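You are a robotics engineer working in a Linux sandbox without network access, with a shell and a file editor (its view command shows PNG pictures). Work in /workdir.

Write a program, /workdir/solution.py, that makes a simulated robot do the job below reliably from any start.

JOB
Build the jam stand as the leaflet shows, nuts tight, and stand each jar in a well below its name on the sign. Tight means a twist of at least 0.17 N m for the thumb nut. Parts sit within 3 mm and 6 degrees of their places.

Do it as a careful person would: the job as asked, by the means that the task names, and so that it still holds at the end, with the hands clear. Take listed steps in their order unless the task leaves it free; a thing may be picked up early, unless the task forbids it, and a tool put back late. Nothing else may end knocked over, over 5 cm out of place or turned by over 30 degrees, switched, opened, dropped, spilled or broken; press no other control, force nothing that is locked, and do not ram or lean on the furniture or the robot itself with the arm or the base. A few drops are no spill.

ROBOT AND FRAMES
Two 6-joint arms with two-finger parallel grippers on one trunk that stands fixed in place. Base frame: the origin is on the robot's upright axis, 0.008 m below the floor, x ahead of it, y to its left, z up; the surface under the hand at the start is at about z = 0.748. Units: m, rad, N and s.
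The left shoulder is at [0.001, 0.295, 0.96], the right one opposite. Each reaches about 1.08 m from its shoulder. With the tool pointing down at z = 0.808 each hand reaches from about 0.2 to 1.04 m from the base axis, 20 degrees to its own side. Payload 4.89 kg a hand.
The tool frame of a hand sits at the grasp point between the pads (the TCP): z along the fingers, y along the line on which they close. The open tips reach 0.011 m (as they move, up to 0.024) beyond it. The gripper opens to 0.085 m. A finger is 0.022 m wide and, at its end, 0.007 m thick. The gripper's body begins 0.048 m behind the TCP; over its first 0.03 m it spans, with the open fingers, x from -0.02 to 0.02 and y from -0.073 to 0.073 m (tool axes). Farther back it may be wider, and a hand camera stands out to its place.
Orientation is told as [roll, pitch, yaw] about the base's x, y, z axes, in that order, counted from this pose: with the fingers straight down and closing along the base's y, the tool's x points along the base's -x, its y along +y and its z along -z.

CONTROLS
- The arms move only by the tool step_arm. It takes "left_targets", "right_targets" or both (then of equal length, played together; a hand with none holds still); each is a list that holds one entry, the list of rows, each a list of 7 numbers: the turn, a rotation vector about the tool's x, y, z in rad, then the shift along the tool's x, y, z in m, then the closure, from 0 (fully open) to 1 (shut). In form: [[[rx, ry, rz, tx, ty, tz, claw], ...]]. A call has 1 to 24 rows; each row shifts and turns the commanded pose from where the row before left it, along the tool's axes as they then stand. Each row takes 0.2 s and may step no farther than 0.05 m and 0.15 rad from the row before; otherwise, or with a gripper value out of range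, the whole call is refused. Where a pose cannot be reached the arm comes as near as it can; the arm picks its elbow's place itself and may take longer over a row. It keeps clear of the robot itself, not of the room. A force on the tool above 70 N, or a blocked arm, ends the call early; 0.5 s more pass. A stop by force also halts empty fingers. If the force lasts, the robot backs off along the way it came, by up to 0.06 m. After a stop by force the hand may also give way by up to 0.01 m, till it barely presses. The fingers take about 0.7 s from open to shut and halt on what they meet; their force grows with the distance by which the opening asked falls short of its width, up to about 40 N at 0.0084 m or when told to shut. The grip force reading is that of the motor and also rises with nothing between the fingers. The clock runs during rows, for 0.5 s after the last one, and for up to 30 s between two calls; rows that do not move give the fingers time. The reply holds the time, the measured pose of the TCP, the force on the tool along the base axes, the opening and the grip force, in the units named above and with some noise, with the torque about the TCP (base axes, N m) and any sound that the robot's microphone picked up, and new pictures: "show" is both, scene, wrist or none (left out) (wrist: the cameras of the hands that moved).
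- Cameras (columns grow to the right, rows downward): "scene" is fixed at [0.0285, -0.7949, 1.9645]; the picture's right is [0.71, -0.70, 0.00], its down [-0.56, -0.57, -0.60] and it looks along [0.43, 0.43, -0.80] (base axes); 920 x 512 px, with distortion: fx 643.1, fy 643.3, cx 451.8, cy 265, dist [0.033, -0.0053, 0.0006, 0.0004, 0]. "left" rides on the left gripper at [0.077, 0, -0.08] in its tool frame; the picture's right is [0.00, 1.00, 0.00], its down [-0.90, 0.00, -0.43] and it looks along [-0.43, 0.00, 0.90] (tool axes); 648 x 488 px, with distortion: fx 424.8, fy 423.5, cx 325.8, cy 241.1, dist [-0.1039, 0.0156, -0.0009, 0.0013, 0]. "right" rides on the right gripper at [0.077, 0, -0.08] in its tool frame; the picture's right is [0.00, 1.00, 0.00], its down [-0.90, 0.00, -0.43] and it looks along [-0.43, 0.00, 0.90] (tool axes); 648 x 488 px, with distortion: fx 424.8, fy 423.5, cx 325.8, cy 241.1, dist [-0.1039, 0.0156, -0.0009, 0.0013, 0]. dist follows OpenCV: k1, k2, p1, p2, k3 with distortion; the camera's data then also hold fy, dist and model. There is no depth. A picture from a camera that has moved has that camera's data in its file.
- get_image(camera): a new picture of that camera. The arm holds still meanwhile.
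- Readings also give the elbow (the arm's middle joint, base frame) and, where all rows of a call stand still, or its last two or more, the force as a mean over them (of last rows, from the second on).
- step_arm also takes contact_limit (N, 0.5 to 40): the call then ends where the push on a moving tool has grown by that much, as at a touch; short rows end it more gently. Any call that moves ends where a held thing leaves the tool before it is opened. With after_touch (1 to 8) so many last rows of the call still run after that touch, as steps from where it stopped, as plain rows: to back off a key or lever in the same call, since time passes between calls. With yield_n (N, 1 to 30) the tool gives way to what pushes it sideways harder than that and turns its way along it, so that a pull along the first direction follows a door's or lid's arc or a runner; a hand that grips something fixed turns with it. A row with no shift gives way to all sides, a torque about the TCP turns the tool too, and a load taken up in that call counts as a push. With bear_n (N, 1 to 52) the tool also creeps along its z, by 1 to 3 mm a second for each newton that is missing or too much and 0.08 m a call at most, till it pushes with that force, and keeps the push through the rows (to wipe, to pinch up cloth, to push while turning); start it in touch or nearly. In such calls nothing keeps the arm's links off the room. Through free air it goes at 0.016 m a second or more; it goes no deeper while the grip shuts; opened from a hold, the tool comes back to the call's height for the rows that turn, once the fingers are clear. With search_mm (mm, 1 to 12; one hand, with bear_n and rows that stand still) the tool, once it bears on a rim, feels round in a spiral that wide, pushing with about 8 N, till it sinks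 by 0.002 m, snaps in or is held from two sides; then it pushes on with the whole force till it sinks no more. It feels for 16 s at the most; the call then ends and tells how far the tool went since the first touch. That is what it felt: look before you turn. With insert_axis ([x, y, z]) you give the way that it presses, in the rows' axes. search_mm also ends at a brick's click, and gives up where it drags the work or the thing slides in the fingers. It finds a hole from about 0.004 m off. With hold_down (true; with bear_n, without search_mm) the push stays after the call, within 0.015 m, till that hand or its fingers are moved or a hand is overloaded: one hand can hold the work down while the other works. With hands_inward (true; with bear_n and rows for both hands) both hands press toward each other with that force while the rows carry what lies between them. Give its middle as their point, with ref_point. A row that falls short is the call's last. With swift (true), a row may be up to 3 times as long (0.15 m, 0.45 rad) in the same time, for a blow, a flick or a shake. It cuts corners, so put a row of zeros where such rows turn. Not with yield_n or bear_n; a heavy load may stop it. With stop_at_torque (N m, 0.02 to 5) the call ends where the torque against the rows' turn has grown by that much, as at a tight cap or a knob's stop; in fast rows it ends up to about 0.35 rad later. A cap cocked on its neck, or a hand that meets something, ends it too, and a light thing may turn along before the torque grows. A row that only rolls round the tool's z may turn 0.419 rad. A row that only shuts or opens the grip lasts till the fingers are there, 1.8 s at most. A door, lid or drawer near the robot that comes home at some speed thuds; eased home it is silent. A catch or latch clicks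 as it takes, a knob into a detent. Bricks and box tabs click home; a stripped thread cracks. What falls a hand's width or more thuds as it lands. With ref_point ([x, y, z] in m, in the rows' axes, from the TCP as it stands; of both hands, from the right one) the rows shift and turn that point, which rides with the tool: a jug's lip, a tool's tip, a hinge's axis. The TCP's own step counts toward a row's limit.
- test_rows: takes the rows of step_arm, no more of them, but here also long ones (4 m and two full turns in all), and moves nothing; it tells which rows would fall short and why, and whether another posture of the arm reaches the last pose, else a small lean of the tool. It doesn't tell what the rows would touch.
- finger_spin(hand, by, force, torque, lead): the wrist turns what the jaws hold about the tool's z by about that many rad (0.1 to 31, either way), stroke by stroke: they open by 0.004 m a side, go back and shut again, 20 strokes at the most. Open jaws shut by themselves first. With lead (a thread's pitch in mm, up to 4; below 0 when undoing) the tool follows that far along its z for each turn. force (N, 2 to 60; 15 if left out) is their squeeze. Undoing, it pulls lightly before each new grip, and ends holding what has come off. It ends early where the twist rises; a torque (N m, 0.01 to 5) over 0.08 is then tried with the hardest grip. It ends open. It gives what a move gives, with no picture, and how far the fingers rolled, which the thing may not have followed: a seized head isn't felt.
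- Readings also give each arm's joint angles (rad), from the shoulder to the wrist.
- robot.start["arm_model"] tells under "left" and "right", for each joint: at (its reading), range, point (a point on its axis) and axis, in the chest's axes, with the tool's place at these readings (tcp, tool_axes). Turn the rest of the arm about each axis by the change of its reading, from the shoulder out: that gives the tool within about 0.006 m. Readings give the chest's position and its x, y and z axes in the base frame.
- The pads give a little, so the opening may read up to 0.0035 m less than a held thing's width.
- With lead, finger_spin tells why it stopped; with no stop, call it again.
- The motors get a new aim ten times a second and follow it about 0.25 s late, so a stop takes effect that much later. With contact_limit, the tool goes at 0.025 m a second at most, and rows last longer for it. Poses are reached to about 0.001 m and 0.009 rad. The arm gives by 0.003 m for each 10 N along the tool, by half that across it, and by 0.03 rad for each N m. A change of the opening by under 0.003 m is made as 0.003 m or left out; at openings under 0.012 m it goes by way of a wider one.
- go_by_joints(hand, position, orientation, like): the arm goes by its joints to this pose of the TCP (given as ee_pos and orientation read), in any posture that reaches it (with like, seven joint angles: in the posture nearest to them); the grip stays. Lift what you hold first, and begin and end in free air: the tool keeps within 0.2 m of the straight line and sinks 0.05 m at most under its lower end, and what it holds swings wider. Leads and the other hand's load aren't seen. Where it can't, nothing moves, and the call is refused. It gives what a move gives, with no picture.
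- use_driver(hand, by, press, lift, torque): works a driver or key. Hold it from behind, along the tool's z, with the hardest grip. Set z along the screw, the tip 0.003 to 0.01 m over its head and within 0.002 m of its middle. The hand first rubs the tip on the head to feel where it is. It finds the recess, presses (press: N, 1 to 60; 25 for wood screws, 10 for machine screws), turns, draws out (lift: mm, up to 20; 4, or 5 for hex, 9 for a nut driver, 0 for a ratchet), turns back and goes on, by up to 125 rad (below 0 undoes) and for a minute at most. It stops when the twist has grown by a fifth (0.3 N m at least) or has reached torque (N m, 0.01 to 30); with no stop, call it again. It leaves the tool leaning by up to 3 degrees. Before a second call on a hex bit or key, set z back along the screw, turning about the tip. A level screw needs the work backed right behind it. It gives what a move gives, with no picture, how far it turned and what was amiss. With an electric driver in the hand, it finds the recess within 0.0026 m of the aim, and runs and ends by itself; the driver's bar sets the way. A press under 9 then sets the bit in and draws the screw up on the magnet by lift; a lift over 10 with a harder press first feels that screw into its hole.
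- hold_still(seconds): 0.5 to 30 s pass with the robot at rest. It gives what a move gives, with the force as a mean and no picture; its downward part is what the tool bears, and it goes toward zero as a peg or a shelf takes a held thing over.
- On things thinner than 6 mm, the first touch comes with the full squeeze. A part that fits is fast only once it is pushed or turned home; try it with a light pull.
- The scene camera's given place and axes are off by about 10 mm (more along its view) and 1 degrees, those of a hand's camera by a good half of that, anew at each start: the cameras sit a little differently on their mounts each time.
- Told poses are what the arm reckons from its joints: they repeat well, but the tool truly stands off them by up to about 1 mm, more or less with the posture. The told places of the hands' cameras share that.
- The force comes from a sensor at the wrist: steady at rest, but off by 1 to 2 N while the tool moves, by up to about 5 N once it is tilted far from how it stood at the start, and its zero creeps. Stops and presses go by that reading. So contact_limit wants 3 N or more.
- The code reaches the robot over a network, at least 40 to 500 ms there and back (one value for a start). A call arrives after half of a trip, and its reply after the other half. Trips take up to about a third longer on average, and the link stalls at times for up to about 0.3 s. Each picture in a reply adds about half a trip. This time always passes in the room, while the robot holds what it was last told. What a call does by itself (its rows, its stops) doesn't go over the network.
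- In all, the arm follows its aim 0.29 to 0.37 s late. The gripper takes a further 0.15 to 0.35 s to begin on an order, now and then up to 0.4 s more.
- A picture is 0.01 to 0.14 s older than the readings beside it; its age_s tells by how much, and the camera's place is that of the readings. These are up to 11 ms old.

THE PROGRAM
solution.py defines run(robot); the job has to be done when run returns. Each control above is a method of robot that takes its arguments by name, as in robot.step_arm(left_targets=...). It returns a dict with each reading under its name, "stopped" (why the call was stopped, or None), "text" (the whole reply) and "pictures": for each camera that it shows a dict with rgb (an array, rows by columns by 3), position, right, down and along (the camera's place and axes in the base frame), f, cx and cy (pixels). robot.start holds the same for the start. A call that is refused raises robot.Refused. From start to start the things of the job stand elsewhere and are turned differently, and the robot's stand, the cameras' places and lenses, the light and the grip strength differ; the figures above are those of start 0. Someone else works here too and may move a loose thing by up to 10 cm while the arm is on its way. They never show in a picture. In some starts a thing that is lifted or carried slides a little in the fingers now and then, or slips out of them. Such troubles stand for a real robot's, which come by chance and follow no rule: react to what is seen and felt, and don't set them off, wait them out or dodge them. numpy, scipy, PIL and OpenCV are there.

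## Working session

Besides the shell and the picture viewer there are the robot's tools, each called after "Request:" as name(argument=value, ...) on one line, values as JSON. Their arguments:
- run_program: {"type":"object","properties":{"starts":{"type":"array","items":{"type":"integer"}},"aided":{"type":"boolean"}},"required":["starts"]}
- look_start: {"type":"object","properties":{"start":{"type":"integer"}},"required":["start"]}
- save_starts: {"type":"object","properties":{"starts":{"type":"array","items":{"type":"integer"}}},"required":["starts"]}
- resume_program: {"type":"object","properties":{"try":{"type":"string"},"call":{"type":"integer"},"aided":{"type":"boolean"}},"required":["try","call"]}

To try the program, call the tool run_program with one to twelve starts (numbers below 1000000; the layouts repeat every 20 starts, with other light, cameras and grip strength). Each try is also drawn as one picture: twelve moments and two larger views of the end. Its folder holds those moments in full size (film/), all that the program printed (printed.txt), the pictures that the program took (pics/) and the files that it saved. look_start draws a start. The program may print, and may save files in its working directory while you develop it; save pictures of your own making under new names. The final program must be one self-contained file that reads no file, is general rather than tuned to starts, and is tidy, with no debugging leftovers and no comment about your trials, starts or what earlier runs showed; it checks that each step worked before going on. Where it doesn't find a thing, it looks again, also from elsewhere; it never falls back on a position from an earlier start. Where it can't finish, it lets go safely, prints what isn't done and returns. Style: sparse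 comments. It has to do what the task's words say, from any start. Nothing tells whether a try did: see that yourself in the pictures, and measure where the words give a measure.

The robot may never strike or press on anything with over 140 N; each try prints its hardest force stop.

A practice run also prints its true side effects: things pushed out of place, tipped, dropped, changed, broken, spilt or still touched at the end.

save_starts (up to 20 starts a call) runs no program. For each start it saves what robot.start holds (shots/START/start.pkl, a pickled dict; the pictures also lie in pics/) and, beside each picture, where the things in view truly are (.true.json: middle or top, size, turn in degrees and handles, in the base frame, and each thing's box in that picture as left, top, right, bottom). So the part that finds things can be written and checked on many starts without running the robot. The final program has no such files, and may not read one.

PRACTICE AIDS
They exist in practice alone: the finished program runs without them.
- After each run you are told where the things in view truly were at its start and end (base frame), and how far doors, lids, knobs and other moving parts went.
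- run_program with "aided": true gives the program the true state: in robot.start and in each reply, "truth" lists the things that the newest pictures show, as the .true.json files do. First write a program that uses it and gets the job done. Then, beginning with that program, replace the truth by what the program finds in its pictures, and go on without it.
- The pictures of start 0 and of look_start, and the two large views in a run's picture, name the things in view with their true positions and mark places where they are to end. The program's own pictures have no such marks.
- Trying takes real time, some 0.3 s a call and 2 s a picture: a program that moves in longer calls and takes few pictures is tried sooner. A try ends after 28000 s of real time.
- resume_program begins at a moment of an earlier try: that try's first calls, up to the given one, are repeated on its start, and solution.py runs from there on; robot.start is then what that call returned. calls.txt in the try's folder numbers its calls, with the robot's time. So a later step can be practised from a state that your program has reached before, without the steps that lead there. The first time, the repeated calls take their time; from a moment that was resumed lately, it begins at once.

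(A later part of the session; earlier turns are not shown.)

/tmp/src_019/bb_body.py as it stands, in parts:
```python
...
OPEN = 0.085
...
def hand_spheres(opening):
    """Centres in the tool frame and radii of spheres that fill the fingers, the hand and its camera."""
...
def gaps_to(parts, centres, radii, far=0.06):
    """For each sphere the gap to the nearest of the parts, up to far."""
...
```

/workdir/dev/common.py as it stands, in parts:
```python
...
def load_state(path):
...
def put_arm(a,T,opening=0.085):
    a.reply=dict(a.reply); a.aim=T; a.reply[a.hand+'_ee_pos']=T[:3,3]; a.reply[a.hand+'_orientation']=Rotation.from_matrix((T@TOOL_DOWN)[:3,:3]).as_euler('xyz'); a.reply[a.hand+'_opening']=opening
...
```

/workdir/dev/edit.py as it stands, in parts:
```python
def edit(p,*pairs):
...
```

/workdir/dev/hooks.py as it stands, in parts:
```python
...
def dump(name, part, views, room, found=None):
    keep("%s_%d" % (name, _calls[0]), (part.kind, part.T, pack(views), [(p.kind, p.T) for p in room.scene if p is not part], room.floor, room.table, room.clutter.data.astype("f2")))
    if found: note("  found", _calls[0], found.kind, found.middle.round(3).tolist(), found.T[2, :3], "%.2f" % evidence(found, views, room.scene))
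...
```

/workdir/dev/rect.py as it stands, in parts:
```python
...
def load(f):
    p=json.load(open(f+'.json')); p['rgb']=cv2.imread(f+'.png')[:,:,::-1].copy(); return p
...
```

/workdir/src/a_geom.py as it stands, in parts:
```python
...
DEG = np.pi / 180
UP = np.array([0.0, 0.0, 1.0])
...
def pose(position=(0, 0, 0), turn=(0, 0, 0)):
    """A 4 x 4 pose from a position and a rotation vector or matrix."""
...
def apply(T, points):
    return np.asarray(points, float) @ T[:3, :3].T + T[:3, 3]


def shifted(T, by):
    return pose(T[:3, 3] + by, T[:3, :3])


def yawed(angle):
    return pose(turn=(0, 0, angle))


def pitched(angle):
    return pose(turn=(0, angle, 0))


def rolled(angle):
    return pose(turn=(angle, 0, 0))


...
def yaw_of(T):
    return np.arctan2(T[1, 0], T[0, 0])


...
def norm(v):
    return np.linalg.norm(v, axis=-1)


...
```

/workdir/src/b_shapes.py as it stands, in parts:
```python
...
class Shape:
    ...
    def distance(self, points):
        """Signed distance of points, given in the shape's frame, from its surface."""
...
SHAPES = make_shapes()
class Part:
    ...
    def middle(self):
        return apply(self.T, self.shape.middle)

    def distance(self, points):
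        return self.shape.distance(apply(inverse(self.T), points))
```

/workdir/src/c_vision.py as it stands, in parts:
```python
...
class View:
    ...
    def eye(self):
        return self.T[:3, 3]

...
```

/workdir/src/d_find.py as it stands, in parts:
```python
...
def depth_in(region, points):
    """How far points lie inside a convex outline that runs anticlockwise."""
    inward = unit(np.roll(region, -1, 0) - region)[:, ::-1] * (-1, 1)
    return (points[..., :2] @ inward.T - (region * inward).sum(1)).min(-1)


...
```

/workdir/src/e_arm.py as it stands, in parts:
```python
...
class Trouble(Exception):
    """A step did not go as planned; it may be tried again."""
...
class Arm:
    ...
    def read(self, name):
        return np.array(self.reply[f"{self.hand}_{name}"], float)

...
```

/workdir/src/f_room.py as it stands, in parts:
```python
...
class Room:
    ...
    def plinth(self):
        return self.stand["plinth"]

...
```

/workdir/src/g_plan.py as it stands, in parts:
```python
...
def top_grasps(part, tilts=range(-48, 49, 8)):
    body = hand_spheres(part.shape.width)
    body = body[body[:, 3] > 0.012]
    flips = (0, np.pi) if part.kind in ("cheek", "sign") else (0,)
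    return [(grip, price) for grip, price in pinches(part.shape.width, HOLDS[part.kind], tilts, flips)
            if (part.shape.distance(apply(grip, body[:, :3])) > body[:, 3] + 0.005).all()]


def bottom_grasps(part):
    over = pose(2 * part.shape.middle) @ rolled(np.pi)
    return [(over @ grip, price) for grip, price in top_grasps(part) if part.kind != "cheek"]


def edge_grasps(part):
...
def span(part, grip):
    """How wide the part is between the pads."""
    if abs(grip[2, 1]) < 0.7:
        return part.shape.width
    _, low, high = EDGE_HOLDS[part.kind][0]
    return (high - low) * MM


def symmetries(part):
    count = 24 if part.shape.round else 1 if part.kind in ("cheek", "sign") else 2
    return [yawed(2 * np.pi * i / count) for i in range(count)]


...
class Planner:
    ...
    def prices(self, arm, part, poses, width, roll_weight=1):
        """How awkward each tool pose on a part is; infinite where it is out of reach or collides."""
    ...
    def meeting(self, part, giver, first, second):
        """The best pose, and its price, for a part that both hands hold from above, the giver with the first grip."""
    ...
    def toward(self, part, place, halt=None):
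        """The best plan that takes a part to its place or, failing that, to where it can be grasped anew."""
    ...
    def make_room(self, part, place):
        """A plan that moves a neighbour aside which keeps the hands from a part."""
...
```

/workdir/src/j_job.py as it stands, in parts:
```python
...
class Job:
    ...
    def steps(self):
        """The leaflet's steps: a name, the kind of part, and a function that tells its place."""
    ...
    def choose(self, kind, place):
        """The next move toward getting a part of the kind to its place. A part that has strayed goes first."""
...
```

```bash
cd /workdir && cat src/h_handle.py src/j_job.py
```

```text
# ---------------------------------------------------------------- handling one part

HOVER = 0.028
SLACK = 0.008
TIGHT = 0.28                    # N m, with a margin over the 0.17 asked for
THREAD = 12 * np.pi             # the turn that takes a nut from the stud's tip to its seat


def side_steps(kind, height, rings):
    """Steps along and across a part that lead round the place where it was held up."""
    places = [np.zeros(3)]
    for radius in (0.8, 1.5, 2.2)[:rings + (kind in ("rail", "sign"))]:
        if kind in ("rail", "sign"):
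            angles = np.array([0, np.pi]) + np.pi / 2 * (height > 0.0205)
        else:
            angles = 2 * np.pi * np.arange(0, 1, 1 / round(7 * radius)) + np.pi / 2
        places += [radius * MM * np.array([np.cos(angle), np.sin(angle), 0]) for angle in angles] + places[:1]
    return np.diff(places, axis=0) * dict(cheek=(0.6, 1, 0), nut=1.7).get(kind, 1)


class Handler:
    def __init__(self, room):
        self.room = room

    def grasp(self, plan, way):
        """Brings the open fingers round the part, from the direction given, and shuts them on it."""
        arm, part = plan.arm, plan.part
        goal = part.T @ plan.pick @ plan.grip
        arm.slide(shifted(goal, 0.05 * way))
        if arm.feel(goal, 6) and (arm.T - goal)[:3, 3] @ way > 0.003:
            raise Lost(part, "or something beside it was in the fingers' way")
        arm.set_fingers(0)
        note("  closed", arm.opening, arm.wrench, arm.read("grip_force"))
        if abs(arm.opening - span(part, plan.grip) + 0.001) > 0.0035:
            raise Lost(part, "was not between the fingers")
        grip, across = inverse(part.T @ plan.pick) @ arm.T, plan.grip[:3, 1]
        centred = grip[:3, 3] - across * ((grip - plan.grip)[:3, 3] @ across)
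        arm.load, arm.grip = part, pose(centred, swing(grip[:3, 1], across)) @ pose(turn=grip[:3, :3])

    def pick(self, plan):
        room, arm, part = self.room, plan.arm, plan.part
        room.park(room.other(arm))
        arm.set_fingers(span(part, plan.grip) + SLACK)
        across = (part.T @ plan.pick @ plan.grip)[:3, 1]
        way = unit(UP - across[2] * across)
        room.travel(arm, shifted(part.T @ plan.pick @ plan.grip, 0.07 * way))
        before, views = part.T, [arm.look()]
        score = settle(part, views, room.scene, rise=0.2)
        note("pick", part.kind, arm.hand, "evidence %.2f" % score, (part.T - before)[:3, 3] / MM)
        if score < 0.5 or norm(part.T[:3, 3] - before[:3, 3]) > 0.007:
            note(show("moved", views, [part], room.scene))
            raise Lost(part, "is not where it was")
        for other in room.loose:
            if is_gone(other, views, room.scene):
                note(show("gone", views, [other], room.scene))
                raise Lost(other, "has been moved")
        self.grasp(plan, way)
        axis = (part.T @ plan.pick)[:3, 2]
        lift = (0.025 if part.kind in RACKED else 0.014) * (axis if axis[2] > 0.97 else UP)
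        if arm.feel(shifted(arm.aim, lift), 15):
            raise Lost(part, "did not come free")

    def hand_over(self, plan):
        room, part, giver, sequel = self.room, plan.part, plan.arm, plan.sequel
        room.travel(giver, plan.place() @ plan.grip)
        sequel.arm.set_fingers(part.shape.width + 2.5 * SLACK)
        room.travel(sequel.arm, part.T @ sequel.pick @ sequel.grip @ BACK)
        views, pads = [room.look(arm) for arm in room.arms], giver.T @ pose((0, 0, 0.016))
        search([part], views, Freedom([part], (2, 1, 2), (1, 4, 1), pads), room.scene, 25)
        fit([part], views, [Freedom([part], 2, 2, pads)], room.scene, (2, 1, 0.5))
        note("  handover slid", (giver.grip @ inverse(giver.T) @ part.T)[:3, 3] / MM, turn_of(giver.grip @ inverse(giver.T) @ part.T) / DEG, evidence(part, views, room.scene))
        note(show("handover", views, [part], room.scene))
        if evidence(part, views, room.scene) < 0.5:
            raise Trouble(f"the {part.kind} cannot be made out in the {giver.hand} hand")
        self.grasp(sequel, -(part.T @ sequel.pick @ sequel.grip)[:3, 2])
        giver.load = None
        giver.set_fingers(giver.opening + 1.5 * SLACK)
        giver.slide(giver.aim @ BACK)

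    def watch(self, helper, goal, load):
        """The other hand's pictures of a load that hangs over its place."""
        s, facing = helper.side, wrap(2 * yaw_of(self.room.plinth.T)) / 2
        target = goal[:3, 3] + 0.04 * UP + (0 if load.shape.round else 0.07 * s * goal[1, 0] * goal[:3, 0])
        views = self.room.look_round(helper, [(target, facing - s * 88 * DEG, 45 * DEG, 0.3),
                                              (target, facing - s * 25 * DEG, 50 * DEG, 0.33)])
        return views

    def gauge(self, arm, others):
        """Measures where the load is in the fingers, where it may have slid, together with the stand below it."""
        room, load, own = self.room, arm.load, arm.look()
        views, pads = [own, *others], arm.T @ pose((0, 0, 0.012))
        room.follow_stand(views)
        start, results = load.T, []
        for sunk in MM * np.array([0, 0, 6, 12, 18, 24, 30]):
            load.T = shifted(start, -sunk * UP)
            if load.distance(pads[:3, 3]) > 0.014:
                break
            if results:
                search([load], views, Freedom([load], (4, 0, 4), (0, 4, 0), pads), room.scene, 15)
            fit([load], views, [Freedom([load], (2, 0.3, 2), (0.3, 2, 0.3), pads)], room.scene, (2, 1))
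            results.append((agreement([load], views, room.scene), load.T))
            if results[-1][0] > 0.8:
                break
        score, load.T = max(results, key=lambda result: result[0], default=(0, start))
        freedoms = [Freedom([load], (1, 0.3, 1), (0.3, 1, 0.3), pads), Freedom([own, load], 0.5, 0.05, pads),
                    resting(list(room.stand.values()), 1, 0, 0.3)]
        freedoms += [resting([part], 0.4, 0.1, 0.15) for part in room.frame[1:]]
        freedoms += [Freedom([view], 0.5, 0.05) for view in others]
        fit(room.frame + [load], views, freedoms, room.scene, (1.5, 1, 0.4))
        note("  gauge", len(views), "slid", (arm.grip @ inverse(arm.T) @ load.T)[:3, 3] / MM, turn_of(arm.grip @ inverse(arm.T) @ load.T) / DEG,
             "ev", np.array([r[0] for r in results]), "%.2f" % agreement([room.plinth], views, room.scene))
        note(show(load.kind, views, room.frame + [load], room.scene))
        arm.grip = inverse(load.T) @ arm.T

    def line_up(self, arm, T):
        """Brings the load exactly to a pose in free air, and returns the force and moment felt there."""
        arm.align(shifted(T, 0.0054 * UP) @ arm.grip, 0.01 if arm.load.shape.round else 0.0011)
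        return np.mean([arm.nudge((*0.6 * (T - arm.load.T)[:2, 3], -0.0018)) for _ in range(3)], 0)

    def lower(self, arm, goal, effort):
        """Lowers the load into its seat, one end first, and tries close beside wherever it is held up.
        Returns whether it came to rest on the seat."""
        load, down = arm.load, -0.0015 * UP
        half = np.inf if load.shape.round else min(load.shape.high[0], SPAN * MM)
        slope = 0 if load.shape.round else 0.029
        zero = self.line_up(arm, shifted(goal, (ENTRY[load.kind] + 0.003 + 0.12 * slope) * UP) @ pitched(slope))
        held_at, steps, shifts = np.inf, iter(()), [down]
        for _ in range(110):
            force, moment = (arm.nudge(*shifts) - zero).reshape(2, 3)
            height, shifts = load.T[2, 3] - goal[2, 3], [down]
            note("     .", (inverse(goal) @ load.T)[:3, 3] / MM, force @ goal[:3, :3], moment @ goal[:3, :3])
            if slope and height < 0.0062:
                arm.play([arm.aim @ inverse(arm.grip) @ pitched(-slope) @ arm.grip])
                slope = 0
            elif force[2] + abs(moment @ goal[:3, 1]) / half > 0.9 + effort:
                if height < 0.003:
                    return True
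                if height < held_at - 0.003:
                    held_at, steps = height, iter(side_steps(load.kind, height, effort))
                step = next(steps, None)
                note("    held at %.1f" % (height / MM))
                if step is None:
                    break
                lift = (0.0015 + 0.0003 * np.clip(force[2], 0, 8)) * UP
                shifts = [lift, goal[:3, :3] @ step + 0.0005 * UP, -lift - 0.0005 * UP]
            elif height < -0.003:
                break
        return False

    def set_on_stud(self, arm, goal, effort):
        """Feels the stud's tip with the nut's face, then looks for the place where the nut sinks deeper."""
        aside = 0.003 * goal[:3, 1]
        zero = self.line_up(arm, shifted(goal, aside + (ENTRY["nut"] + 0.003) * UP))
        heights = []
        for step in (-aside, *side_steps("nut", 0, effort), None):
            if not any((arm.nudge(-0.0013 * UP) - zero)[2] > 2.5 for _ in range(9)):
                return False
            heights.append(arm.load.T[2, 3] - goal[2, 3])
            note("    held at %.1f" % (heights[-1] / MM))
            if heights[-1] < max(heights) - 0.0013:
                return True
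            if step is not None:
                arm.nudge((0.003 + (arm.T - arm.aim)[2, 3]) * UP, step)
        return False

    def nut_height(self, arm, nut, goal):
        """How far the nut on its stud stands above its seat."""
        room, views, results = self.room, [arm.look()], []
        for guess in (0, 0.003, 0.006):
            nut.T = shifted(goal, guess * UP)
            fit([nut], views, [resting([nut], 0.7, 1.5, 0)], room.scene, (1.5, 0.7, 0.3))
            results.append((agreement([nut], views, room.scene), nut.T))
        score, nut.T = max(results, key=lambda result: result[0])
        note("  nut at", (inverse(goal) @ nut.T)[:3, 3] / MM, "ev %.2f" % score)
        if score < 0.4:
            note(show("spin", views, [nut], room.scene))
            raise Lost(nut, "came off its stud")
        return nut.T[2, 3] - goal[2, 3]

    def screw(self, arm, goal):
        """Spins the nut down till it has twice taken the full twist. A nut that jams is taken off again."""
        nut, arm.load = arm.load, None
        rolled = firm = 0
        for _ in range(9):
            slipping = rolled > 1.3 * THREAD
            stopped = arm.spin(3 if firm or slipping else 31, 0.8 * TIGHT if slipping else TIGHT)
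            rolled += arm.reply["fingers rolled"]
            note("  spin", (inverse(goal) @ arm.T)[:3, 3] / MM, sounds(arm.reply))
            down = self.nut_height(arm, nut, goal) < (0.004 if rolled > 0.85 * THREAD else 0.0025)
            firm += down and "torque asked" in stopped
            if firm == 2:
                return True
            arm.slide(pose(nut.T[:3, 3] + (0.0055 + tip_reach(nut.shape.width)) * UP)
                      @ yawed(yaw_of(arm.T @ TOOL_DOWN)) @ TOOL_DOWN)
            if "twist" in stopped and not down:
                break
        if firm:
            return True
        for _ in range(4):
            arm.spin(-31, 2 * TIGHT)
            note("  unspin", sounds(arm.reply), arm.opening)
            if arm.opening < nut.shape.width + 0.002:
                arm.load, arm.claw = nut, 1.0
                return False
        raise Stuck("a nut is stuck on its stud")

    def release(self, arm):
        """Opens the fingers a little and draws the hand straight up."""
        if arm.claw == 1:
            arm.load = None
            arm.set_fingers(arm.opening + SLACK)
        arm.slide(shifted(arm.aim, 0.07 * UP), 0.01)

    def put(self, plan):
        room, arm, part, place = self.room, plan.arm, plan.part, plan.place
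        helper, hover = room.other(arm), (ENTRY[part.kind] + HOVER) * UP
        room.park(helper)
        room.travel(arm, shifted(place() @ plan.put @ arm.grip, hover))
        for effort in (1, 2, 3):
            others = self.watch(helper, place(), part)
            self.gauge(arm, others)
            goal = place() @ plan.put
            if norm((part.T - goal)[:2, 3]) > 0.012:
                room.park(helper)
                room.travel(arm, shifted(goal @ arm.grip, hover))
                continue
            if part.kind == "nut":
                if self.set_on_stud(arm, goal, effort) and self.screw(arm, goal):
                    break
            elif self.lower(arm, goal, effort):
                break
            arm.feel(shifted(arm.aim, hover - (part.T - goal)[2, 3] * UP), 12)
        else:
            raise Trouble(f"the {part.kind} does not go into its place")
        self.release(arm)
        views = [arm.look()] + ([room.look(helper)] if others else [])
        if not room.seated(part, goal @ inverse(plan.put), views):
            raise Lost(part, "is not in its place")

    def set_down(self, arm, spot):
        """Stands the load on the table."""
        part = arm.load
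        self.room.park(self.room.other(arm))
        self.room.travel(arm, shifted(spot @ arm.grip, 0.035 * UP))
        arm.feel(shifted(arm.aim, -0.042 * UP), 4, 0.002)
        self.release(arm)
        part.T = spot


# ---------------------------------------------------------------- the job

class Job:
    def __init__(self, robot):
        self.robot, self.room = robot, Room(robot)
        self.planner, self.handler = Planner(self.room), Handler(self.room)
        self.jams, self.jar_order, self.plan = JAMS, (JAMS, JAMS), None

    def inspect(self, part, sight, reader):
        """What the reader makes of a part's face. Sight is the heading, in the part's frame, along which it is seen."""
        room, views, reading = self.room, [], None
        arm = room.nearer_arm(part.middle)
        target = apply(part.T, part.shape.middle - yawed(sight)[:3, 0] * part.shape.high)
        for aside, slant in ((0, 35), (0, 22), (40, 40), (-40, 40)):
            if not reading:
                heading = wrap(yaw_of(part.T) + sight + aside * DEG)
                views += room.look_round(arm, [(target, heading, slant * DEG, 0.33)])
                reading = reader(part, views, room.scene)
        return reading

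    def read_face(self, part, sight, reader):
        """Finds the marked face of a part, on the robot's side first, and turns the part's frame to suit."""
        if np.cos(yaw_of(part.T) + sight) < 0:
            part.T = part.T @ HALF_TURN
        reading = self.inspect(part, sight, reader)
        if not reading:
            part.T = part.T @ HALF_TURN
        if reading is None:
            reading = self.inspect(part, sight, reader)
        if reading is None:
            raise Trouble(f"the front of the {part.kind} cannot be made out")
        return reading

    def prepare(self):
        room = self.room
        room.survey()
        self.read_face(room.plinth, 0, shows_label)
        for kind in KIT:
            room.find_missing(kind)
        for part in room.loose:
            if part.kind == "sign":
                self.jams = self.read_face(part, -np.pi / 2, read_sign)
            if part.kind in ("sign", "cheek") and part.T[2, 3] > room.floor + 0.0025:
                offset = (0, 0.02 * (part.kind == "sign"), -0.005)
                room.racks.append(Part(part.kind + " rack", part.T @ pose(offset)))
        ways = {jam: sorted(norm(part.middle - room.plinth.middle) for part in room.loose if part.kind == jam)
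                for jam in JAMS}
        self.jar_order = [sorted(JAMS, key=lambda jam: ways[jam][turn:]) for turn in (0, 1)]

    def slot(self, side):
        plinth = self.room.plinth.T
        return plinth @ pose(np.array([0, SIDE[side] * np.sign(plinth[1, 1]) * SPAN, 20 - SLOT[2]]) * MM)

    def on_cheek(self, side, x, z):
        return self.room.stand[f"{side} cheek"].T @ pose(np.array([x, 0, z]) * MM)

    def across(self, x, z):
        a, b = (self.on_cheek(side, x, z)[:3, 3] for side in HANDS)
        along = (a - b) * np.sign(self.room.plinth.T[1, 1])
        return pose((a + b) / 2) @ yawed(np.arctan2(along[1], along[0]))

    def well(self, level, jam):
        x = WELLS[self.jams.index(jam)]
        return self.room.stand[f"{level} shelf"].T @ pose(np.array([x, 0, 14 - WELL[1]]) * MM)

    def steps(self):
        """The leaflet's steps: a name, the kind of part, and a function that tells its place."""
        steps = [(f"{side} cheek", "cheek", partial(self.slot, side)) for side in HANDS]
        sunk = NOTCH[2] + HALVING[1]
        steps.append(("rail", "rail", partial(self.across, -NOTCH[0], STEPS[0] - sunk)))
        for level, x, z in zip(("lower", "upper"), STUDS, STEPS):
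            steps.append((f"{level} shelf", "shelf", partial(self.across, x, z)))
            steps += [(f"{level} {side} nut", "nut", partial(self.on_cheek, side, x, z + 14)) for side in HANDS]
        steps.append(("sign", "sign", partial(self.across, NOTCH[0], 135 - sunk)))
        for level, jams in zip(("upper", "lower"), self.jar_order):
            steps += [(f"{level} {jam} jar", jam, partial(self.well, level, jam)) for jam in jams]
        return steps

    def choose(self, kind, place):
        """The next move toward getting a part of the kind to its place. A part that has strayed goes first."""
        room, planner = self.room, self.planner
        parts = [part for part in room.loose if part.kind == kind]
        if not parts:
            raise Trouble(f"no {kind} is to be seen")
        halt = partial(self.slot, "right") if kind == "cheek" and "left cheek" not in room.stand else None
        plans = [plan for plan in (planner.toward(part, place, halt) for part in parts) if plan.cost < np.inf]
        if plans:
            plan = min(plans, key=lambda p: (not p.part.strayed, p.cost + 30 * norm(p.part.middle - place()[:3, 3])))
        else:
            plan = planner.make_room(parts[0], place)
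        if plan.cost == np.inf:
            raise Lost(parts[0], "cannot be grasped where it lies")
        note("==", plan.part.kind, plan.arm.hand, "cost %.1f tilt %.0f" % (plan.cost, np.arcsin(plan.grip[2, 0]) / DEG), plan.grip[:3, 3] / MM, "handover" if plan.sequel else "relay" * (plan.place is not place), "t", plan.arm.reply["time"])
        return plan

    def install(self, name, kind, place):
        room, handler = self.room, self.handler
        for _ in range(5):
            if not any(arm.load for arm in room.arms):
                note(checkpoint(self, "%s %d" % (name, _calls[0])) if any(p.strayed for p in room.loose) else None)
                self.plan = self.choose(kind, place)
                handler.pick(self.plan)
            if self.plan.sequel:
                handler.hand_over(self.plan)
                self.plan = self.plan.sequel
            plan = self.plan
            if plan.place()[2, 3] < room.floor + 0.003:
                handler.set_down(plan.arm, plan.place() @ plan.put)
                continue
            handler.put(plan)
            if plan.place is place:
                room.loose.remove(plan.part)
                room.stand[name] = plan.part
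                return

    def retrieve(self, part, name, kind, place):
        """Looks round for a part that was lost, and for any other that it has disturbed."""
        room, near = self.room, part.middle
        for arm in room.arms:
            if norm(arm.T[:3, 3] - near) < 0.2:
                self.handler.release(arm)
        room.loose.remove(part)
        views = room.look_over(np.r_[near[:2], room.floor + 0.03], 0.44)
        note(dump("lost", part, views, room))
        if views and part.kind == kind != "nut" and norm((near - place()[:3, 3])[:2]) < 0.03:
            if room.seated(part, place(), views):
                room.stand[name] = part
                return
        gone = [other for other in room.loose if is_gone(other, views, room.scene)]
        room.loose = [other for other in room.loose if other not in gone]
        for missing in [part, *gone]:
            room.recover(missing.kind, views, near, 0.35)

    def complete(self, name, kind, place):
        """Carries out one step, and tries again where it goes wrong."""
        room, lost = self.room, None
        for _ in range(8):
            try:
                if lost in room.loose:
                    self.retrieve(lost, name, kind, place)
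                room.find_missing(kind)
                if name not in room.stand:
                    self.install(name, kind, place)
            except (Trouble, self.robot.Refused) as trouble:
                print(f"{name}: {trouble}")
                note("!!", name, trouble)
                lost = getattr(trouble, "part", None)
            if name in room.stand:
                return
        raise Stuck(f"the {name} could not be fitted")

    def withdraw(self):
        """Sets down whatever is still held and takes both hands clear."""
        room = self.room
        for arm in sorted(room.arms, key=lambda arm: arm.load is None):
            try:
                if arm.load:
                    self.handler.set_down(arm, self.planner.free_spot(arm.load))
                room.park(arm)
            except (Trouble, self.robot.Refused) as trouble:
                print(trouble)


def run(robot):
    job = Job(robot)
    try:
        job.prepare()
        for step in job.steps():
            note(checkpoint(job, step[0]))
            job.complete(*step)
    except (Stuck, Trouble, robot.Refused) as trouble:
        print(f"Stopped: {trouble}")
    job.withdraw()
    undone = [name for name, _, _ in job.steps() if name not in job.room.stand]
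    print("Not done: " + ", ".join(undone) if undone else "The stand is built and stocked.")
```

```bash
cd /workdir && cat dev/common.py dev/edit.py dev/t12.py dev/lg.sh; ls runs | tail -20; ls runs/019_start7 | head -50
```

```text
import pickle,glob,sys,time,json
note=lambda *a:None
keep=dump=checkpoint=show=lambda *a:None
_calls=[0]
for f in sorted(glob.glob('/workdir/src/*.py')): exec(compile(open(f).read(),f,'exec'))
np.set_printoptions(suppress=True,linewidth=200,precision=2)
def truth_parts(things):
    out={}
    for t in things:
        n=t['name']; k={'stand plinth':'plinth','stepped cheek':'cheek','cross rail':'rail','jam sign':'sign','jar shelf':'shelf','thumb nut':'nut'}.get(n,n.split()[0])
        y=t['yaw']+{'plinth':90,'cheek':90,'sign':180,'rail':180}.get(k,0)
        c=np.array(t['centre'])-[0,0,t['size'][2]/2]
        out[(k,tuple(np.round(t['centre'],3)))]=Part(k,pose(c,(0,0,y*DEG)))
    return list(out.values())
def draw(view,parts,scene=None,sc=1):
    im=cv2.resize(view.rgb[:,:,::-1],None,fx=sc,fy=sc,interpolation=cv2.INTER_CUBIC)
    m=cv2.resize(view.free,None,fx=sc,fy=sc); cs,_=cv2.findContours(m,cv2.RETR_LIST,cv2.CHAIN_APPROX_NONE); cv2.drawContours(im,cs,-1,(255,255,0),1)
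    for e in read_edges(parts,[view],scene or parts,0):
        miss,clear=e.match(1.5)
        for p,m,c in zip(e.at,miss,clear):
            cv2.circle(im,tuple(((p+0.5)*sc*16-8).round().astype(int).tolist()),20,(0,255,0) if abs(m)<1 and c>0.25 else (255,0,255),-1,cv2.LINE_AA,4)
    return im[::-1,::-1].copy()
def sheet(ims,cols,name='/tmp/m.png',sc=1):
    ims=list(ims)
    while len(ims)%cols: ims.append(ims[0]*0)
    im=np.vstack([np.hstack(ims[i:i+cols]) for i in range(0,len(ims),cols)])
    cv2.imwrite(name,cv2.resize(im,None,fx=sc,fy=sc,interpolation=cv2.INTER_AREA))
def load_survey(run):
    d=pickle.load(open(f'{run}/log.pkl','rb'))
    things=list(d['start']['truth'])
    for l in d['log']: things+=l['own'].get('truth',[])
    st=d['start']
    cams={h:Camera(inverse(pose(st[h+'_ee_pos'],Rotation.from_euler('xyz',st[h+'_orientation']).as_matrix())@TOOL_DOWN)@told_pose(st['pictures'][h])) for h in HANDS}
    views=[View(l['pic'],cams[l['hand']],l['read'][l['hand']+'_opening']) for l in d['log']]
    for v,l in zip(views,d['log']): v.tag=l['tag']; v.read=l['read']; v.hand=l['hand']
    for h in HANDS: cams[h].balance([v for v in views if v.hand==h and v.tag=='survey'])
    return views,truth_parts(things),d
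def load_state(path):
    state=pickle.load(open(path,'rb'))
    fake=dict(position=np.zeros(3), right=np.eye(3)[0], down=np.eye(3)[1], along=np.eye(3)[2])
    class R: start=dict(state["arms"][0][2], pictures=dict(left=fake, right=fake)); Refused=KeyError
    job=Job(R); r=job.room
    r.table, r.floor, r.clutter, job.jams = state["table"], state["floor"], KDTree(state["clutter"].astype(float)), state["jams"]
    r.stand = {k: Part(*p) for k, p in state["stand"].items()}; r.loose = [Part(*p) for p in state["loose"]]; r.racks = [Part(*p) for p in state["racks"]]
    for a, (cam, claw, reply) in zip(r.arms, state["arms"]): vars(a.camera).update(cam); a.claw, a.aim = claw; a.reply = reply
    return job
def put_arm(a,T,opening=0.085):
    a.reply=dict(a.reply); a.aim=T; a.reply[a.hand+'_ee_pos']=T[:3,3]; a.reply[a.hand+'_orientation']=Rotation.from_matrix((T@TOOL_DOWN)[:3,:3]).as_euler('xyz'); a.reply[a.hand+'_opening']=opening
def unpack(ds):
    out=[]; cams={}
    for d in ds:
        v=View.__new__(View); vars(v).update(d); k=d['camera']['white'].tobytes()
        if k not in cams: cams[k]=Camera.__new__(Camera); vars(cams[k]).update(d['camera'])
        v.camera=cams[k]; v.smooth=cv2.GaussianBlur(v.rgb.astype(np.float32),(0,0),0.6); out.append(v)
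    return out
def load_lost(path):
    kind,T,vs,scene,floor,table,*cl=pickle.load(open(path,'rb'))
    r=load_state(sorted(glob.glob(path.rsplit('/',1)[0]+'/state_*'))[0]).room
    ps=[Part(*p) for p in scene]; r.stand=dict(plinth=ps[0]); r.loose=[p for p in ps[1:] if 'rack' not in p.kind]; r.racks=[p for p in ps if 'rack' in p.kind]
    return Part(kind,T),unpack(vs),r
def crop(view,point,half,size,parts=(),scene=None):
    c=view.project(point); h=half*view.focal[0]/norm(view.eye-point); s=size/2/h
    M=np.array([[-s,0,size/2+s*c[0]],[0,-s,size/2+s*c[1]]])
    im=cv2.warpAffine(view.rgb[:,:,::-1].copy(),M,(size,size),flags=cv2.INTER_CUBIC)
    for e in read_edges(parts,[view],scene or parts,0):
        miss,clear=e.match(1.5)
        for p,m,k in zip(e.at,miss,clear):
            cv2.circle(im,tuple(((M@[*p,1])*16).round().astype(int).tolist()),16,(0,255,0) if abs(m)<1.5 and k>0.25 else (255,0,255),-1,cv2.LINE_AA,4)
    return im
def load_pics(run,first,last,job=None):
    job=job or load_state(run+'/state_left_cheek.pkl'); out=[]
    for f in sorted(glob.glob(run+'/pics/*.json')):
        n,h=f.split('/')[-1][:-5].split('_')[:2]
        if first<=int(n)<=last and h in HANDS:
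            d=json.load(open(f)); d['rgb']=cv2.imread(f[:-4]+'png')[:,:,::-1]
            out.append(View(d,job.room.arms[HANDS.index(h)].camera,0.085))
    return job,out
def edit(p,*pairs):
    p='/workdir/'+p; s=open(p).read()
    for a,b in pairs:
        if isinstance(a,tuple):
            i=s.index(a[0]); j=s.index(a[1],i) if a[1] else len(s); s=s[:i]+b+s[j:]
        else:
            assert s.count(a)==1,(p,a,s.count(a)); s=s.replace(a,b)
    open(p,'w').write(s)
# low routes drawn from above
exec(open('/workdir/dev/common.py').read())
ims=[]
for run in sys.argv[1:]:
    im=None; out=[]
    for name,kind,_ in load_state(run+'/state_left_cheek.pkl').steps():
        try: job=load_state(run+'/state_%s.pkl'%name.replace(' ','_'))
        except FileNotFoundError: break
        r=job.room; place=[s[2] for s in job.steps() if s[0]==name][0]
        px=lambda p:((np.array([0.8,1.15])-p[...,1::-1])/0.0025)
        if im is None:
            im=np.full((320,640,3),255,np.uint8); cv2.polylines(im,[px(r.table).astype(np.int32)],True,(0,0,0))
            for p in r.scene:
                for poly,_ in outlines(p,px): cv2.polylines(im,[poly],True,(120,120,120))
        for a in r.arms: put_arm(a,a.home)
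        t=time.time(); plan=job.choose(kind,place); a,p=plan.arm,plan.part; t1=time.time()
        put_arm(a,shifted(p.T@plan.pick@plan.grip,(0.025 if kind in RACKED else .014)*UP),p.shape.width); a.load,a.grip=p,plan.grip
        poses=r.low_route(a,shifted(plan.place()@plan.put@a.grip,(ENTRY[kind]+HOVER)*UP))
        out.append('%s %s %.1f/%.1f'%(kind[:3],poses and len(poses),t1-t,time.time()-t1))
        for T in poses or []:
            q=(T@inverse(a.grip))[:3,3]; h=np.clip((q[2]-r.floor)/0.12,0,1)
            cv2.circle(im,tuple(px(q).astype(int).tolist()),2,(0,int(200*(1-h)),int(255*h)),-1)
    print(out); ims.append(im)
sheet(ims,2)
grep -v "  find\|survey\|     \.\|closed\|lifted\|^--\|  sign\|  label\|fallen$2" $1/log.txt | tr -s ' ' | cut -c1-170 | awk '/held at/{printf "%s ",$3; next}{print}'
014_start13
015_start13
016_start13
017_start13
018_start1
018_start12
018_start14
018_start3
018_start4
018_start5
018_start6
018_start7
019_start1
019_start12
019_start14
019_start3
019_start4
019_start5
019_start6
019_start7
calls.txt
film
film.png
log.txt
lost_256.pkl
lost_262.pkl
lost_268.pkl
lost_274.pkl
lost_280.pkl
lost_286.pkl
pics
printed.txt
solution.py
state_left_cheek.pkl
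state_rail.pkl
state_right_cheek.pkl
trace.txt
v0093_cheek.jpg
v0115_placed.jpg
v0129_cheek.jpg
v0162_cheek.jpg
v0213_cheek.jpg
v0239_placed.jpg
```

```bash
cd /workdir && python - <<'E'
exec(open('dev/edit.py').read())
edit('src/g_plan.py',('''def symmetries(part):''','''def hands_gap(part, first, second):
    """The least gap between two hands that hold a part, with their fingers a little open."""
    a, b = (hand_spheres(min(span(part, grip) + 0.02, OPEN)) for grip in (first, second))
    apart = norm(apply(first, a[:, :3])[:, None] - apply(second, b[:, :3]))
    return (apart - a[:, 3:] - b[:, 3]).min()


def symmetries(part):'''))
E
cat > dev/t13.py <<'E'
# recoverability of parts dropped along their carry path
exec(open('/workdir/dev/common.py').read())
import collections,traceback
rng=np.random.default_rng(int(sys.argv[1])); names=sys.argv[2].split(','); N=int(sys.argv[3])
def rests(kind):
    s=SHAPES[kind]
    if s.round: return dict(side=pitched(np.pi/2),inv=rolled(np.pi),up=np.eye(4))
    if kind=='shelf': return dict(up=np.eye(4),inv=rolled(np.pi),side=rolled(np.pi/2))
    if kind=='rail': return dict(a=rolled(np.pi/2),b=rolled(-np.pi/2),up=np.eye(4),inv=rolled(np.pi))
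    return dict(a=rolled(np.pi/2),b=rolled(-np.pi/2),up=np.eye(4))
for run in sys.argv[4:]:
  for name in names:
    out=[]
    job=load_state(run+'/state_%s.pkl'%name); r=job.room
    _,kind,place=[s for s in job.steps() if s[0]==name.replace('_',' ')][0]
    for a in r.arms: put_arm(a,a.home)
    plan=job.choose(kind,place); p=plan.part; A,B=p.T,place()
    for rn,R in rests(kind).items():
        for i in range(N):
            for _ in range(300):
                u=rng.random(); xy=A[:3,3]*(1-u)+B[:3,3]*u+rng.normal(0,0.04,3)
                T=yawed(rng.uniform(-np.pi,np.pi))@R@pose(-p.shape.middle); T=shifted(T,[xy[0],xy[1],r.floor-apply(T,p.shape.rims[:,:3])[:,2].min()])
                pts=apply(T,p.shape.rims[:,:3])
                if gaps_to([o for o in r.scene if o is not p],pts,0).min()>0 and depth_in(r.table,pts).mean()>0.03 and r.clutter.query(pts)[0].min()>0.01: break
            p.T=T; p.strayed=True; t=time.time()
            try:
                q=job.choose(kind,place); s='%s%s%s %.0f'%('H'*bool(q.sequel),'R'*((q.sequel or q).place is not place),'M'*(q.part is not p),q.cost)
            except Trouble as e: s='NONE(%.2f,%.2f,%.0f)'%(*p.middle[:2],yaw_of(T)/DEG)
            out.append('%s:%s/%.0fs'%(rn,s,time.time()-t))
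    print(run[-6:],name,' '.join(out),flush=True)
E
timeout 550 python dev/t13.py 0 left_cheek,rail,lower_shelf,sign,lower_left_nut,upper_apricot_jar 2 runs/019_start3
```

```text
start3 left_cheek a:M 0/0s a:M 0/0s b:M 0/0s b:M 0/0s up: 0/0s up: 2/0s
start3 rail a:NONE(0.63,-0.04,-91)/9s a:RM 40/17s b:NONE(0.63,0.02,-89)/9s b:NONE(0.61,-0.03,94)/9s up: 20/0s up:NONE(0.63,-0.05,91)/10s inv:H 47/4s inv:H 43/4s
start3 lower_shelf up:M 1/2s up: 1/0s inv:NONE(0.73,0.25,-1)/10s inv:M 1/2s side:H 34/10s side:M 1/2s
start3 sign a:NONE(0.67,0.01,-2)/5s a:H 49/8s b:NONE(0.70,0.01,-158)/5s b:H 52/7s up: 1/0s up: 2/0s
start3 lower_left_nut side:M 10/0s side:M 10/0s inv:R 52/0s inv:R 52/0s up:R 59/1s up: 10/0s
start3 upper_apricot_jar side:R 38/1s side: 8/0s inv:R 30/0s inv:R 30/0s up: 3/0s up: 3/0s
```

```bash
cd /workdir && python - <<'E'
exec(open('dev/edit.py').read())
edit('dev/t13.py',('''            try:
                q=job.choose(kind,place); s=''','''            try:
                q=job.planner.toward(p,place)
                if q.cost==np.inf and MR: q=job.planner.make_room(p,place)
                if q.cost==np.inf: pickle.dump((run,name,r.loose.index(p),T),open('/tmp/none_%s_%s%d.pkl'%(kind,rn,i),'wb')); raise Trouble()
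                s='''),('import collections,traceback','import os; MR=os.environ.get("MR")'))
E
cat > /tmp/dbg.py <<'E'
exec(open('/workdir/dev/common.py').read())
for f in sys.argv[1:]:
    run,name,i,T=pickle.load(open(f,'rb'))
    job=load_state(run+'/state_%s.pkl'%name); r=job.room; self=job.planner
    _,kind,place=[s for s in job.steps() if s[0]==name.replace('_',' ')][0]
    for a in r.arms: put_arm(a,a.home)
    part=r.loose[i]; part.T=T
    puts, grasps = symmetries(part), top_grasps(part)
    firsts = edge_grasps(part) + [(S @ grip, price) for grip, price in grasps + bottom_grasps(part) for S in puts]
    print(f,part.middle,'gap',gaps_to([o for o in r.scene if o is not part],apply(T,part.shape.rims[:,:3]),0).min())
    for giver, taker in itertools.permutations(r.arms):
        takes = [(price + self.prices(giver, part, [part.T @ grip], span(part, grip))[0], grip) for grip, price in firsts]
        takes = sorted((take for take in takes if take[0] < np.inf), key=lambda take: take[0])
        gives=[g for g,_ in grasps if self.prices(taker, part, [place() @ S @ g for S in puts], part.shape.width).min()<np.inf]
        prs=[(f_,S@g) for _,f_ in takes[:12] for g in gives for S in puts]
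        ang=[p for p in prs if abs(p[0][:3,2]@p[1][:3,2])<.45]
        gp=[hands_gap(part,*p) for p in ang]
        ok=[p for p,g in zip(ang,gp) if g>0.012]
        print('  ',giver.hand,'takes',len(takes),'gives',len(gives),'ang',len(ang),'maxgap %.3f'%max(gp,default=-1),'ok',len(ok),'meet',[round(self.meeting(part,giver,*p)[1]) if self.meeting(part,giver,*p)[1]<np.inf else None for p in ok[::max(1,len(ok)//5)]])
E
timeout 550 python dev/t13.py 0 left_cheek,rail,lower_shelf,sign,lower_left_nut 2 runs/019_start3; python /tmp/dbg.py /tmp/none_cheek* /tmp/none_rail* /tmp/none_s*
```

```text
start3 left_cheek a:NONE(0.74,0.02,62)/2s a:NONE(0.77,0.11,-75)/2s b:NONE(0.71,-0.11,-94)/2s b:NONE(0.83,-0.08,20)/2s up: 0/0s up: 2/0s
start3 rail a:NONE(0.63,-0.04,-91)/2s a:NONE(0.61,0.02,95)/2s b:NONE(0.63,0.02,-89)/2s b:NONE(0.61,-0.03,94)/2s up: 20/0s up:NONE(0.63,-0.05,91)/2s inv:H 47/5s inv:H 43/4s
start3 lower_shelf up:NONE(0.75,0.18,-178)/2s up: 1/0s inv:NONE(0.73,0.25,-1)/2s inv:NONE(0.67,0.18,10)/2s side:H 34/11s side:NONE(0.61,0.06,-88)/2s
start3 sign a:NONE(0.67,0.01,-2)/1s a:H 49/8s b:NONE(0.70,0.01,-158)/1s b:H 52/7s up: 1/0s up: 2/0s
start3 lower_left_nut side:NONE(0.85,0.19,-172)/0s side:NONE(0.72,0.16,126)/0s inv:R 52/0s inv:R 52/0s up:R 59/1s up: 10/0s
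/tmp/none_cheek_a0.pkl [0.74 0.02 0.74] gap -0.009500000000000064
   left takes 0 gives 60 ang 0 maxgap -1.000 ok 0 meet []
   right takes 0 gives 79 ang 0 maxgap -1.000 ok 0 meet []
/tmp/none_cheek_a1.pkl [0.77 0.11 0.74] gap -0.009500000000000064
   left takes 0 gives 60 ang 0 maxgap -1.000 ok 0 meet []
   right takes 0 gives 79 ang 0 maxgap -1.000 ok 0 meet []
/tmp/none_cheek_b0.pkl [ 0.71 -0.11  0.74] gap -0.009500000000000064
   left takes 0 gives 60 ang 0 maxgap -1.000 ok 0 meet []
   right takes 0 gives 79 ang 0 maxgap -1.000 ok 0 meet []
/tmp/none_cheek_b1.pkl [ 0.83 -0.08  0.74] gap -0.009500000000000064
   left takes 0 gives 60 ang 0 maxgap -1.000 ok 0 meet []
   right takes 0 gives 79 ang 0 maxgap -1.000 ok 0 meet []
/tmp/none_rail_a0.pkl [ 0.63 -0.04  0.74] gap 7.67730702208591e-06
   left takes 0 gives 47 ang 0 maxgap -1.000 ok 0 meet []
   right takes 0 gives 47 ang 0 maxgap -1.000 ok 0 meet []
/tmp/none_rail_a1.pkl [0.61 0.02 0.74] gap 0.0035750478351796134
   left takes 0 gives 47 ang 0 maxgap -1.000 ok 0 meet []
   right takes 0 gives 47 ang 0 maxgap -1.000 ok 0 meet []
/tmp/none_rail_b0.pkl [0.63 0.02 0.74] gap 0.0012354064812060972
   left takes 0 gives 47 ang 0 maxgap -1.000 ok 0 meet []
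   right takes 0 gives 47 ang 0 maxgap -1.000 ok 0 meet []
/tmp/none_rail_b1.pkl [ 0.61 -0.03  0.74] gap 0.001149509078663874
   left takes 0 gives 47 ang 0 maxgap -1.000 ok 0 meet []
   right takes 0 gives 47 ang 0 maxgap -1.000 ok 0 meet []
/tmp/none_rail_up1.pkl [ 0.63 -0.05  0.75] gap 0.003937152291200638
   left takes 0 gives 47 ang 0 maxgap -1.000 ok 0 meet []
   right takes 0 gives 47 ang 0 maxgap -1.000 ok 0 meet []
/tmp/none_shelf_inv0.pkl [0.73 0.25 0.74] gap 0.01611718041574375
   left takes 0 gives 61 ang 0 maxgap -1.000 ok 0 meet []
   right takes 0 gives 61 ang 0 maxgap -1.000 ok 0 meet []
/tmp/none_shelf_inv1.pkl [0.67 0.18 0.74] gap 0.003300725657916604
   left takes 0 gives 61 ang 0 maxgap -1.000 ok 0 meet []
   right takes 0 gives 61 ang 0 maxgap -1.000 ok 0 meet []
/tmp/none_shelf_side1.pkl [0.61 0.06 0.77] gap 0.002132381765683118
   left takes 0 gives 61 ang 0 maxgap -1.000 ok 0 meet []
   right takes 0 gives 61 ang 0 maxgap -1.000 ok 0 meet []
/tmp/none_shelf_up0.pkl [0.75 0.18 0.74] gap 0.003276217494098649
   left takes 0 gives 61 ang 0 maxgap -1.000 ok 0 meet []
   right takes 0 gives 61 ang 0 maxgap -1.000 ok 0 meet []
/tmp/none_sign_a0.pkl [0.67 0.01 0.74] gap -0.008000000000000007
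   left takes 0 gives 56 ang 0 maxgap -1.000 ok 0 meet []
   right takes 0 gives 48 ang 0 maxgap -1.000 ok 0 meet []
/tmp/none_sign_b0.pkl [0.7  0.01 0.74] gap -0.008000000000000007
   left takes 0 gives 56 ang 0 maxgap -1.000 ok 0 meet []
   right takes 0 gives 48 ang 0 maxgap -1.000 ok 0 meet []
```

```bash
cd /workdir && timeout 500 python dev/t12.py runs/019_start3 runs/019_start4 runs/019_start5 runs/019_start14 >/dev/null
```

```text
(no output)
```

View /tmp/m.png

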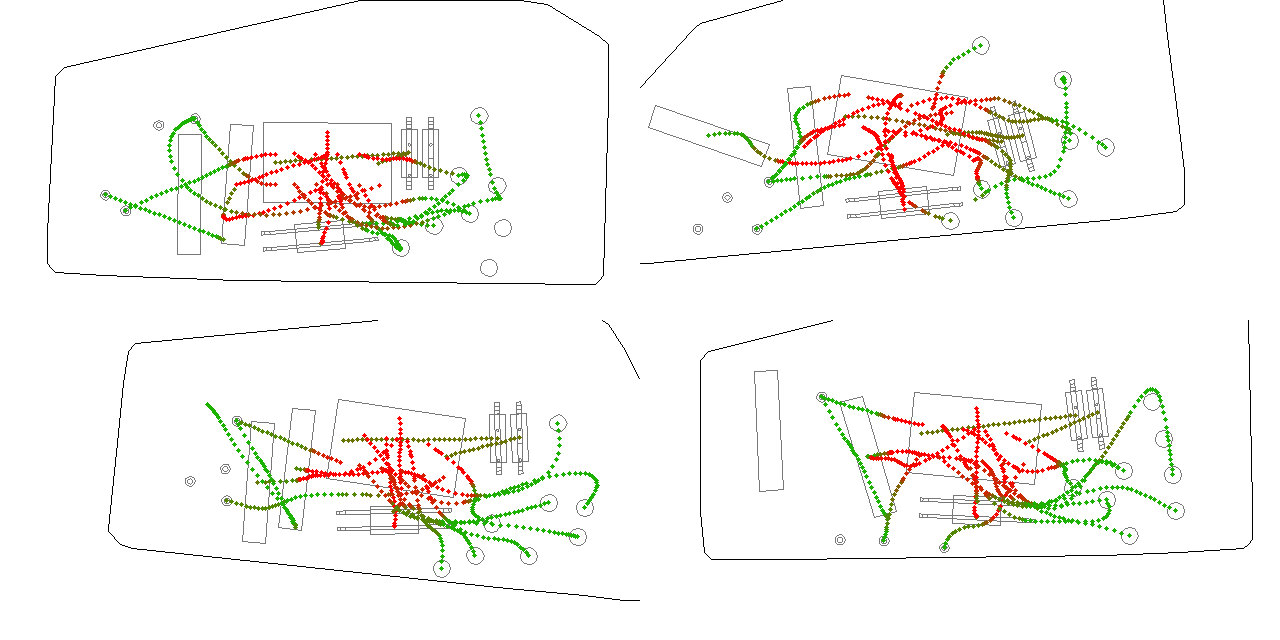

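```bash
cd /workdir && python - <<'E'
exec(open('dev/edit.py').read())
edit('dev/t13.py',('''                pts=apply(T,p.shape.rims[:,:3])
''','''                if r.plinth.distance(np.r_[xy[:2],r.floor+0.01])<0: T=shifted(T,0.0201*UP)
                pts=apply(T,p.shape.rims[:,:3])
'''))
E
rm /tmp/none_*; timeout 550 python dev/t13.py 0 left_cheek,right_cheek,lower_left_nut 3 runs/019_start3; python /tmp/dbg.py /tmp/none_cheek* 
```

```text
start3 left_cheek a:H 48/10s a:H 48/10s a:H 45/11s b:H 44/11s b:H 45/11s b:H 45/11s up: 2/0s up: 0/0s up: 0/0s
start3 right_cheek a:H 44/10s a:H 38/10s a:H 44/10s b:H 39/9s b:H 45/10s b:H 45/11s up: 2/0s up: 2/0s up: 0/0s
start3 lower_left_nut side:R 67/0s side:R 62/0s side:NONE(0.87,0.23,144)/0s inv:R 53/0s inv:R 53/1s inv:R 52/0s up: 10/0s up: 10/0s up: 10/0sTraceback (most recent call last):
  File "/tmp/dbg.py", line 3, in <module>
    run,name,i,T=pickle.load(open(f,'rb'))
                             ~~~~^^^^^^^^
FileNotFoundError: [Errno 2] No such file or directory: '/tmp/none_cheek*'
```

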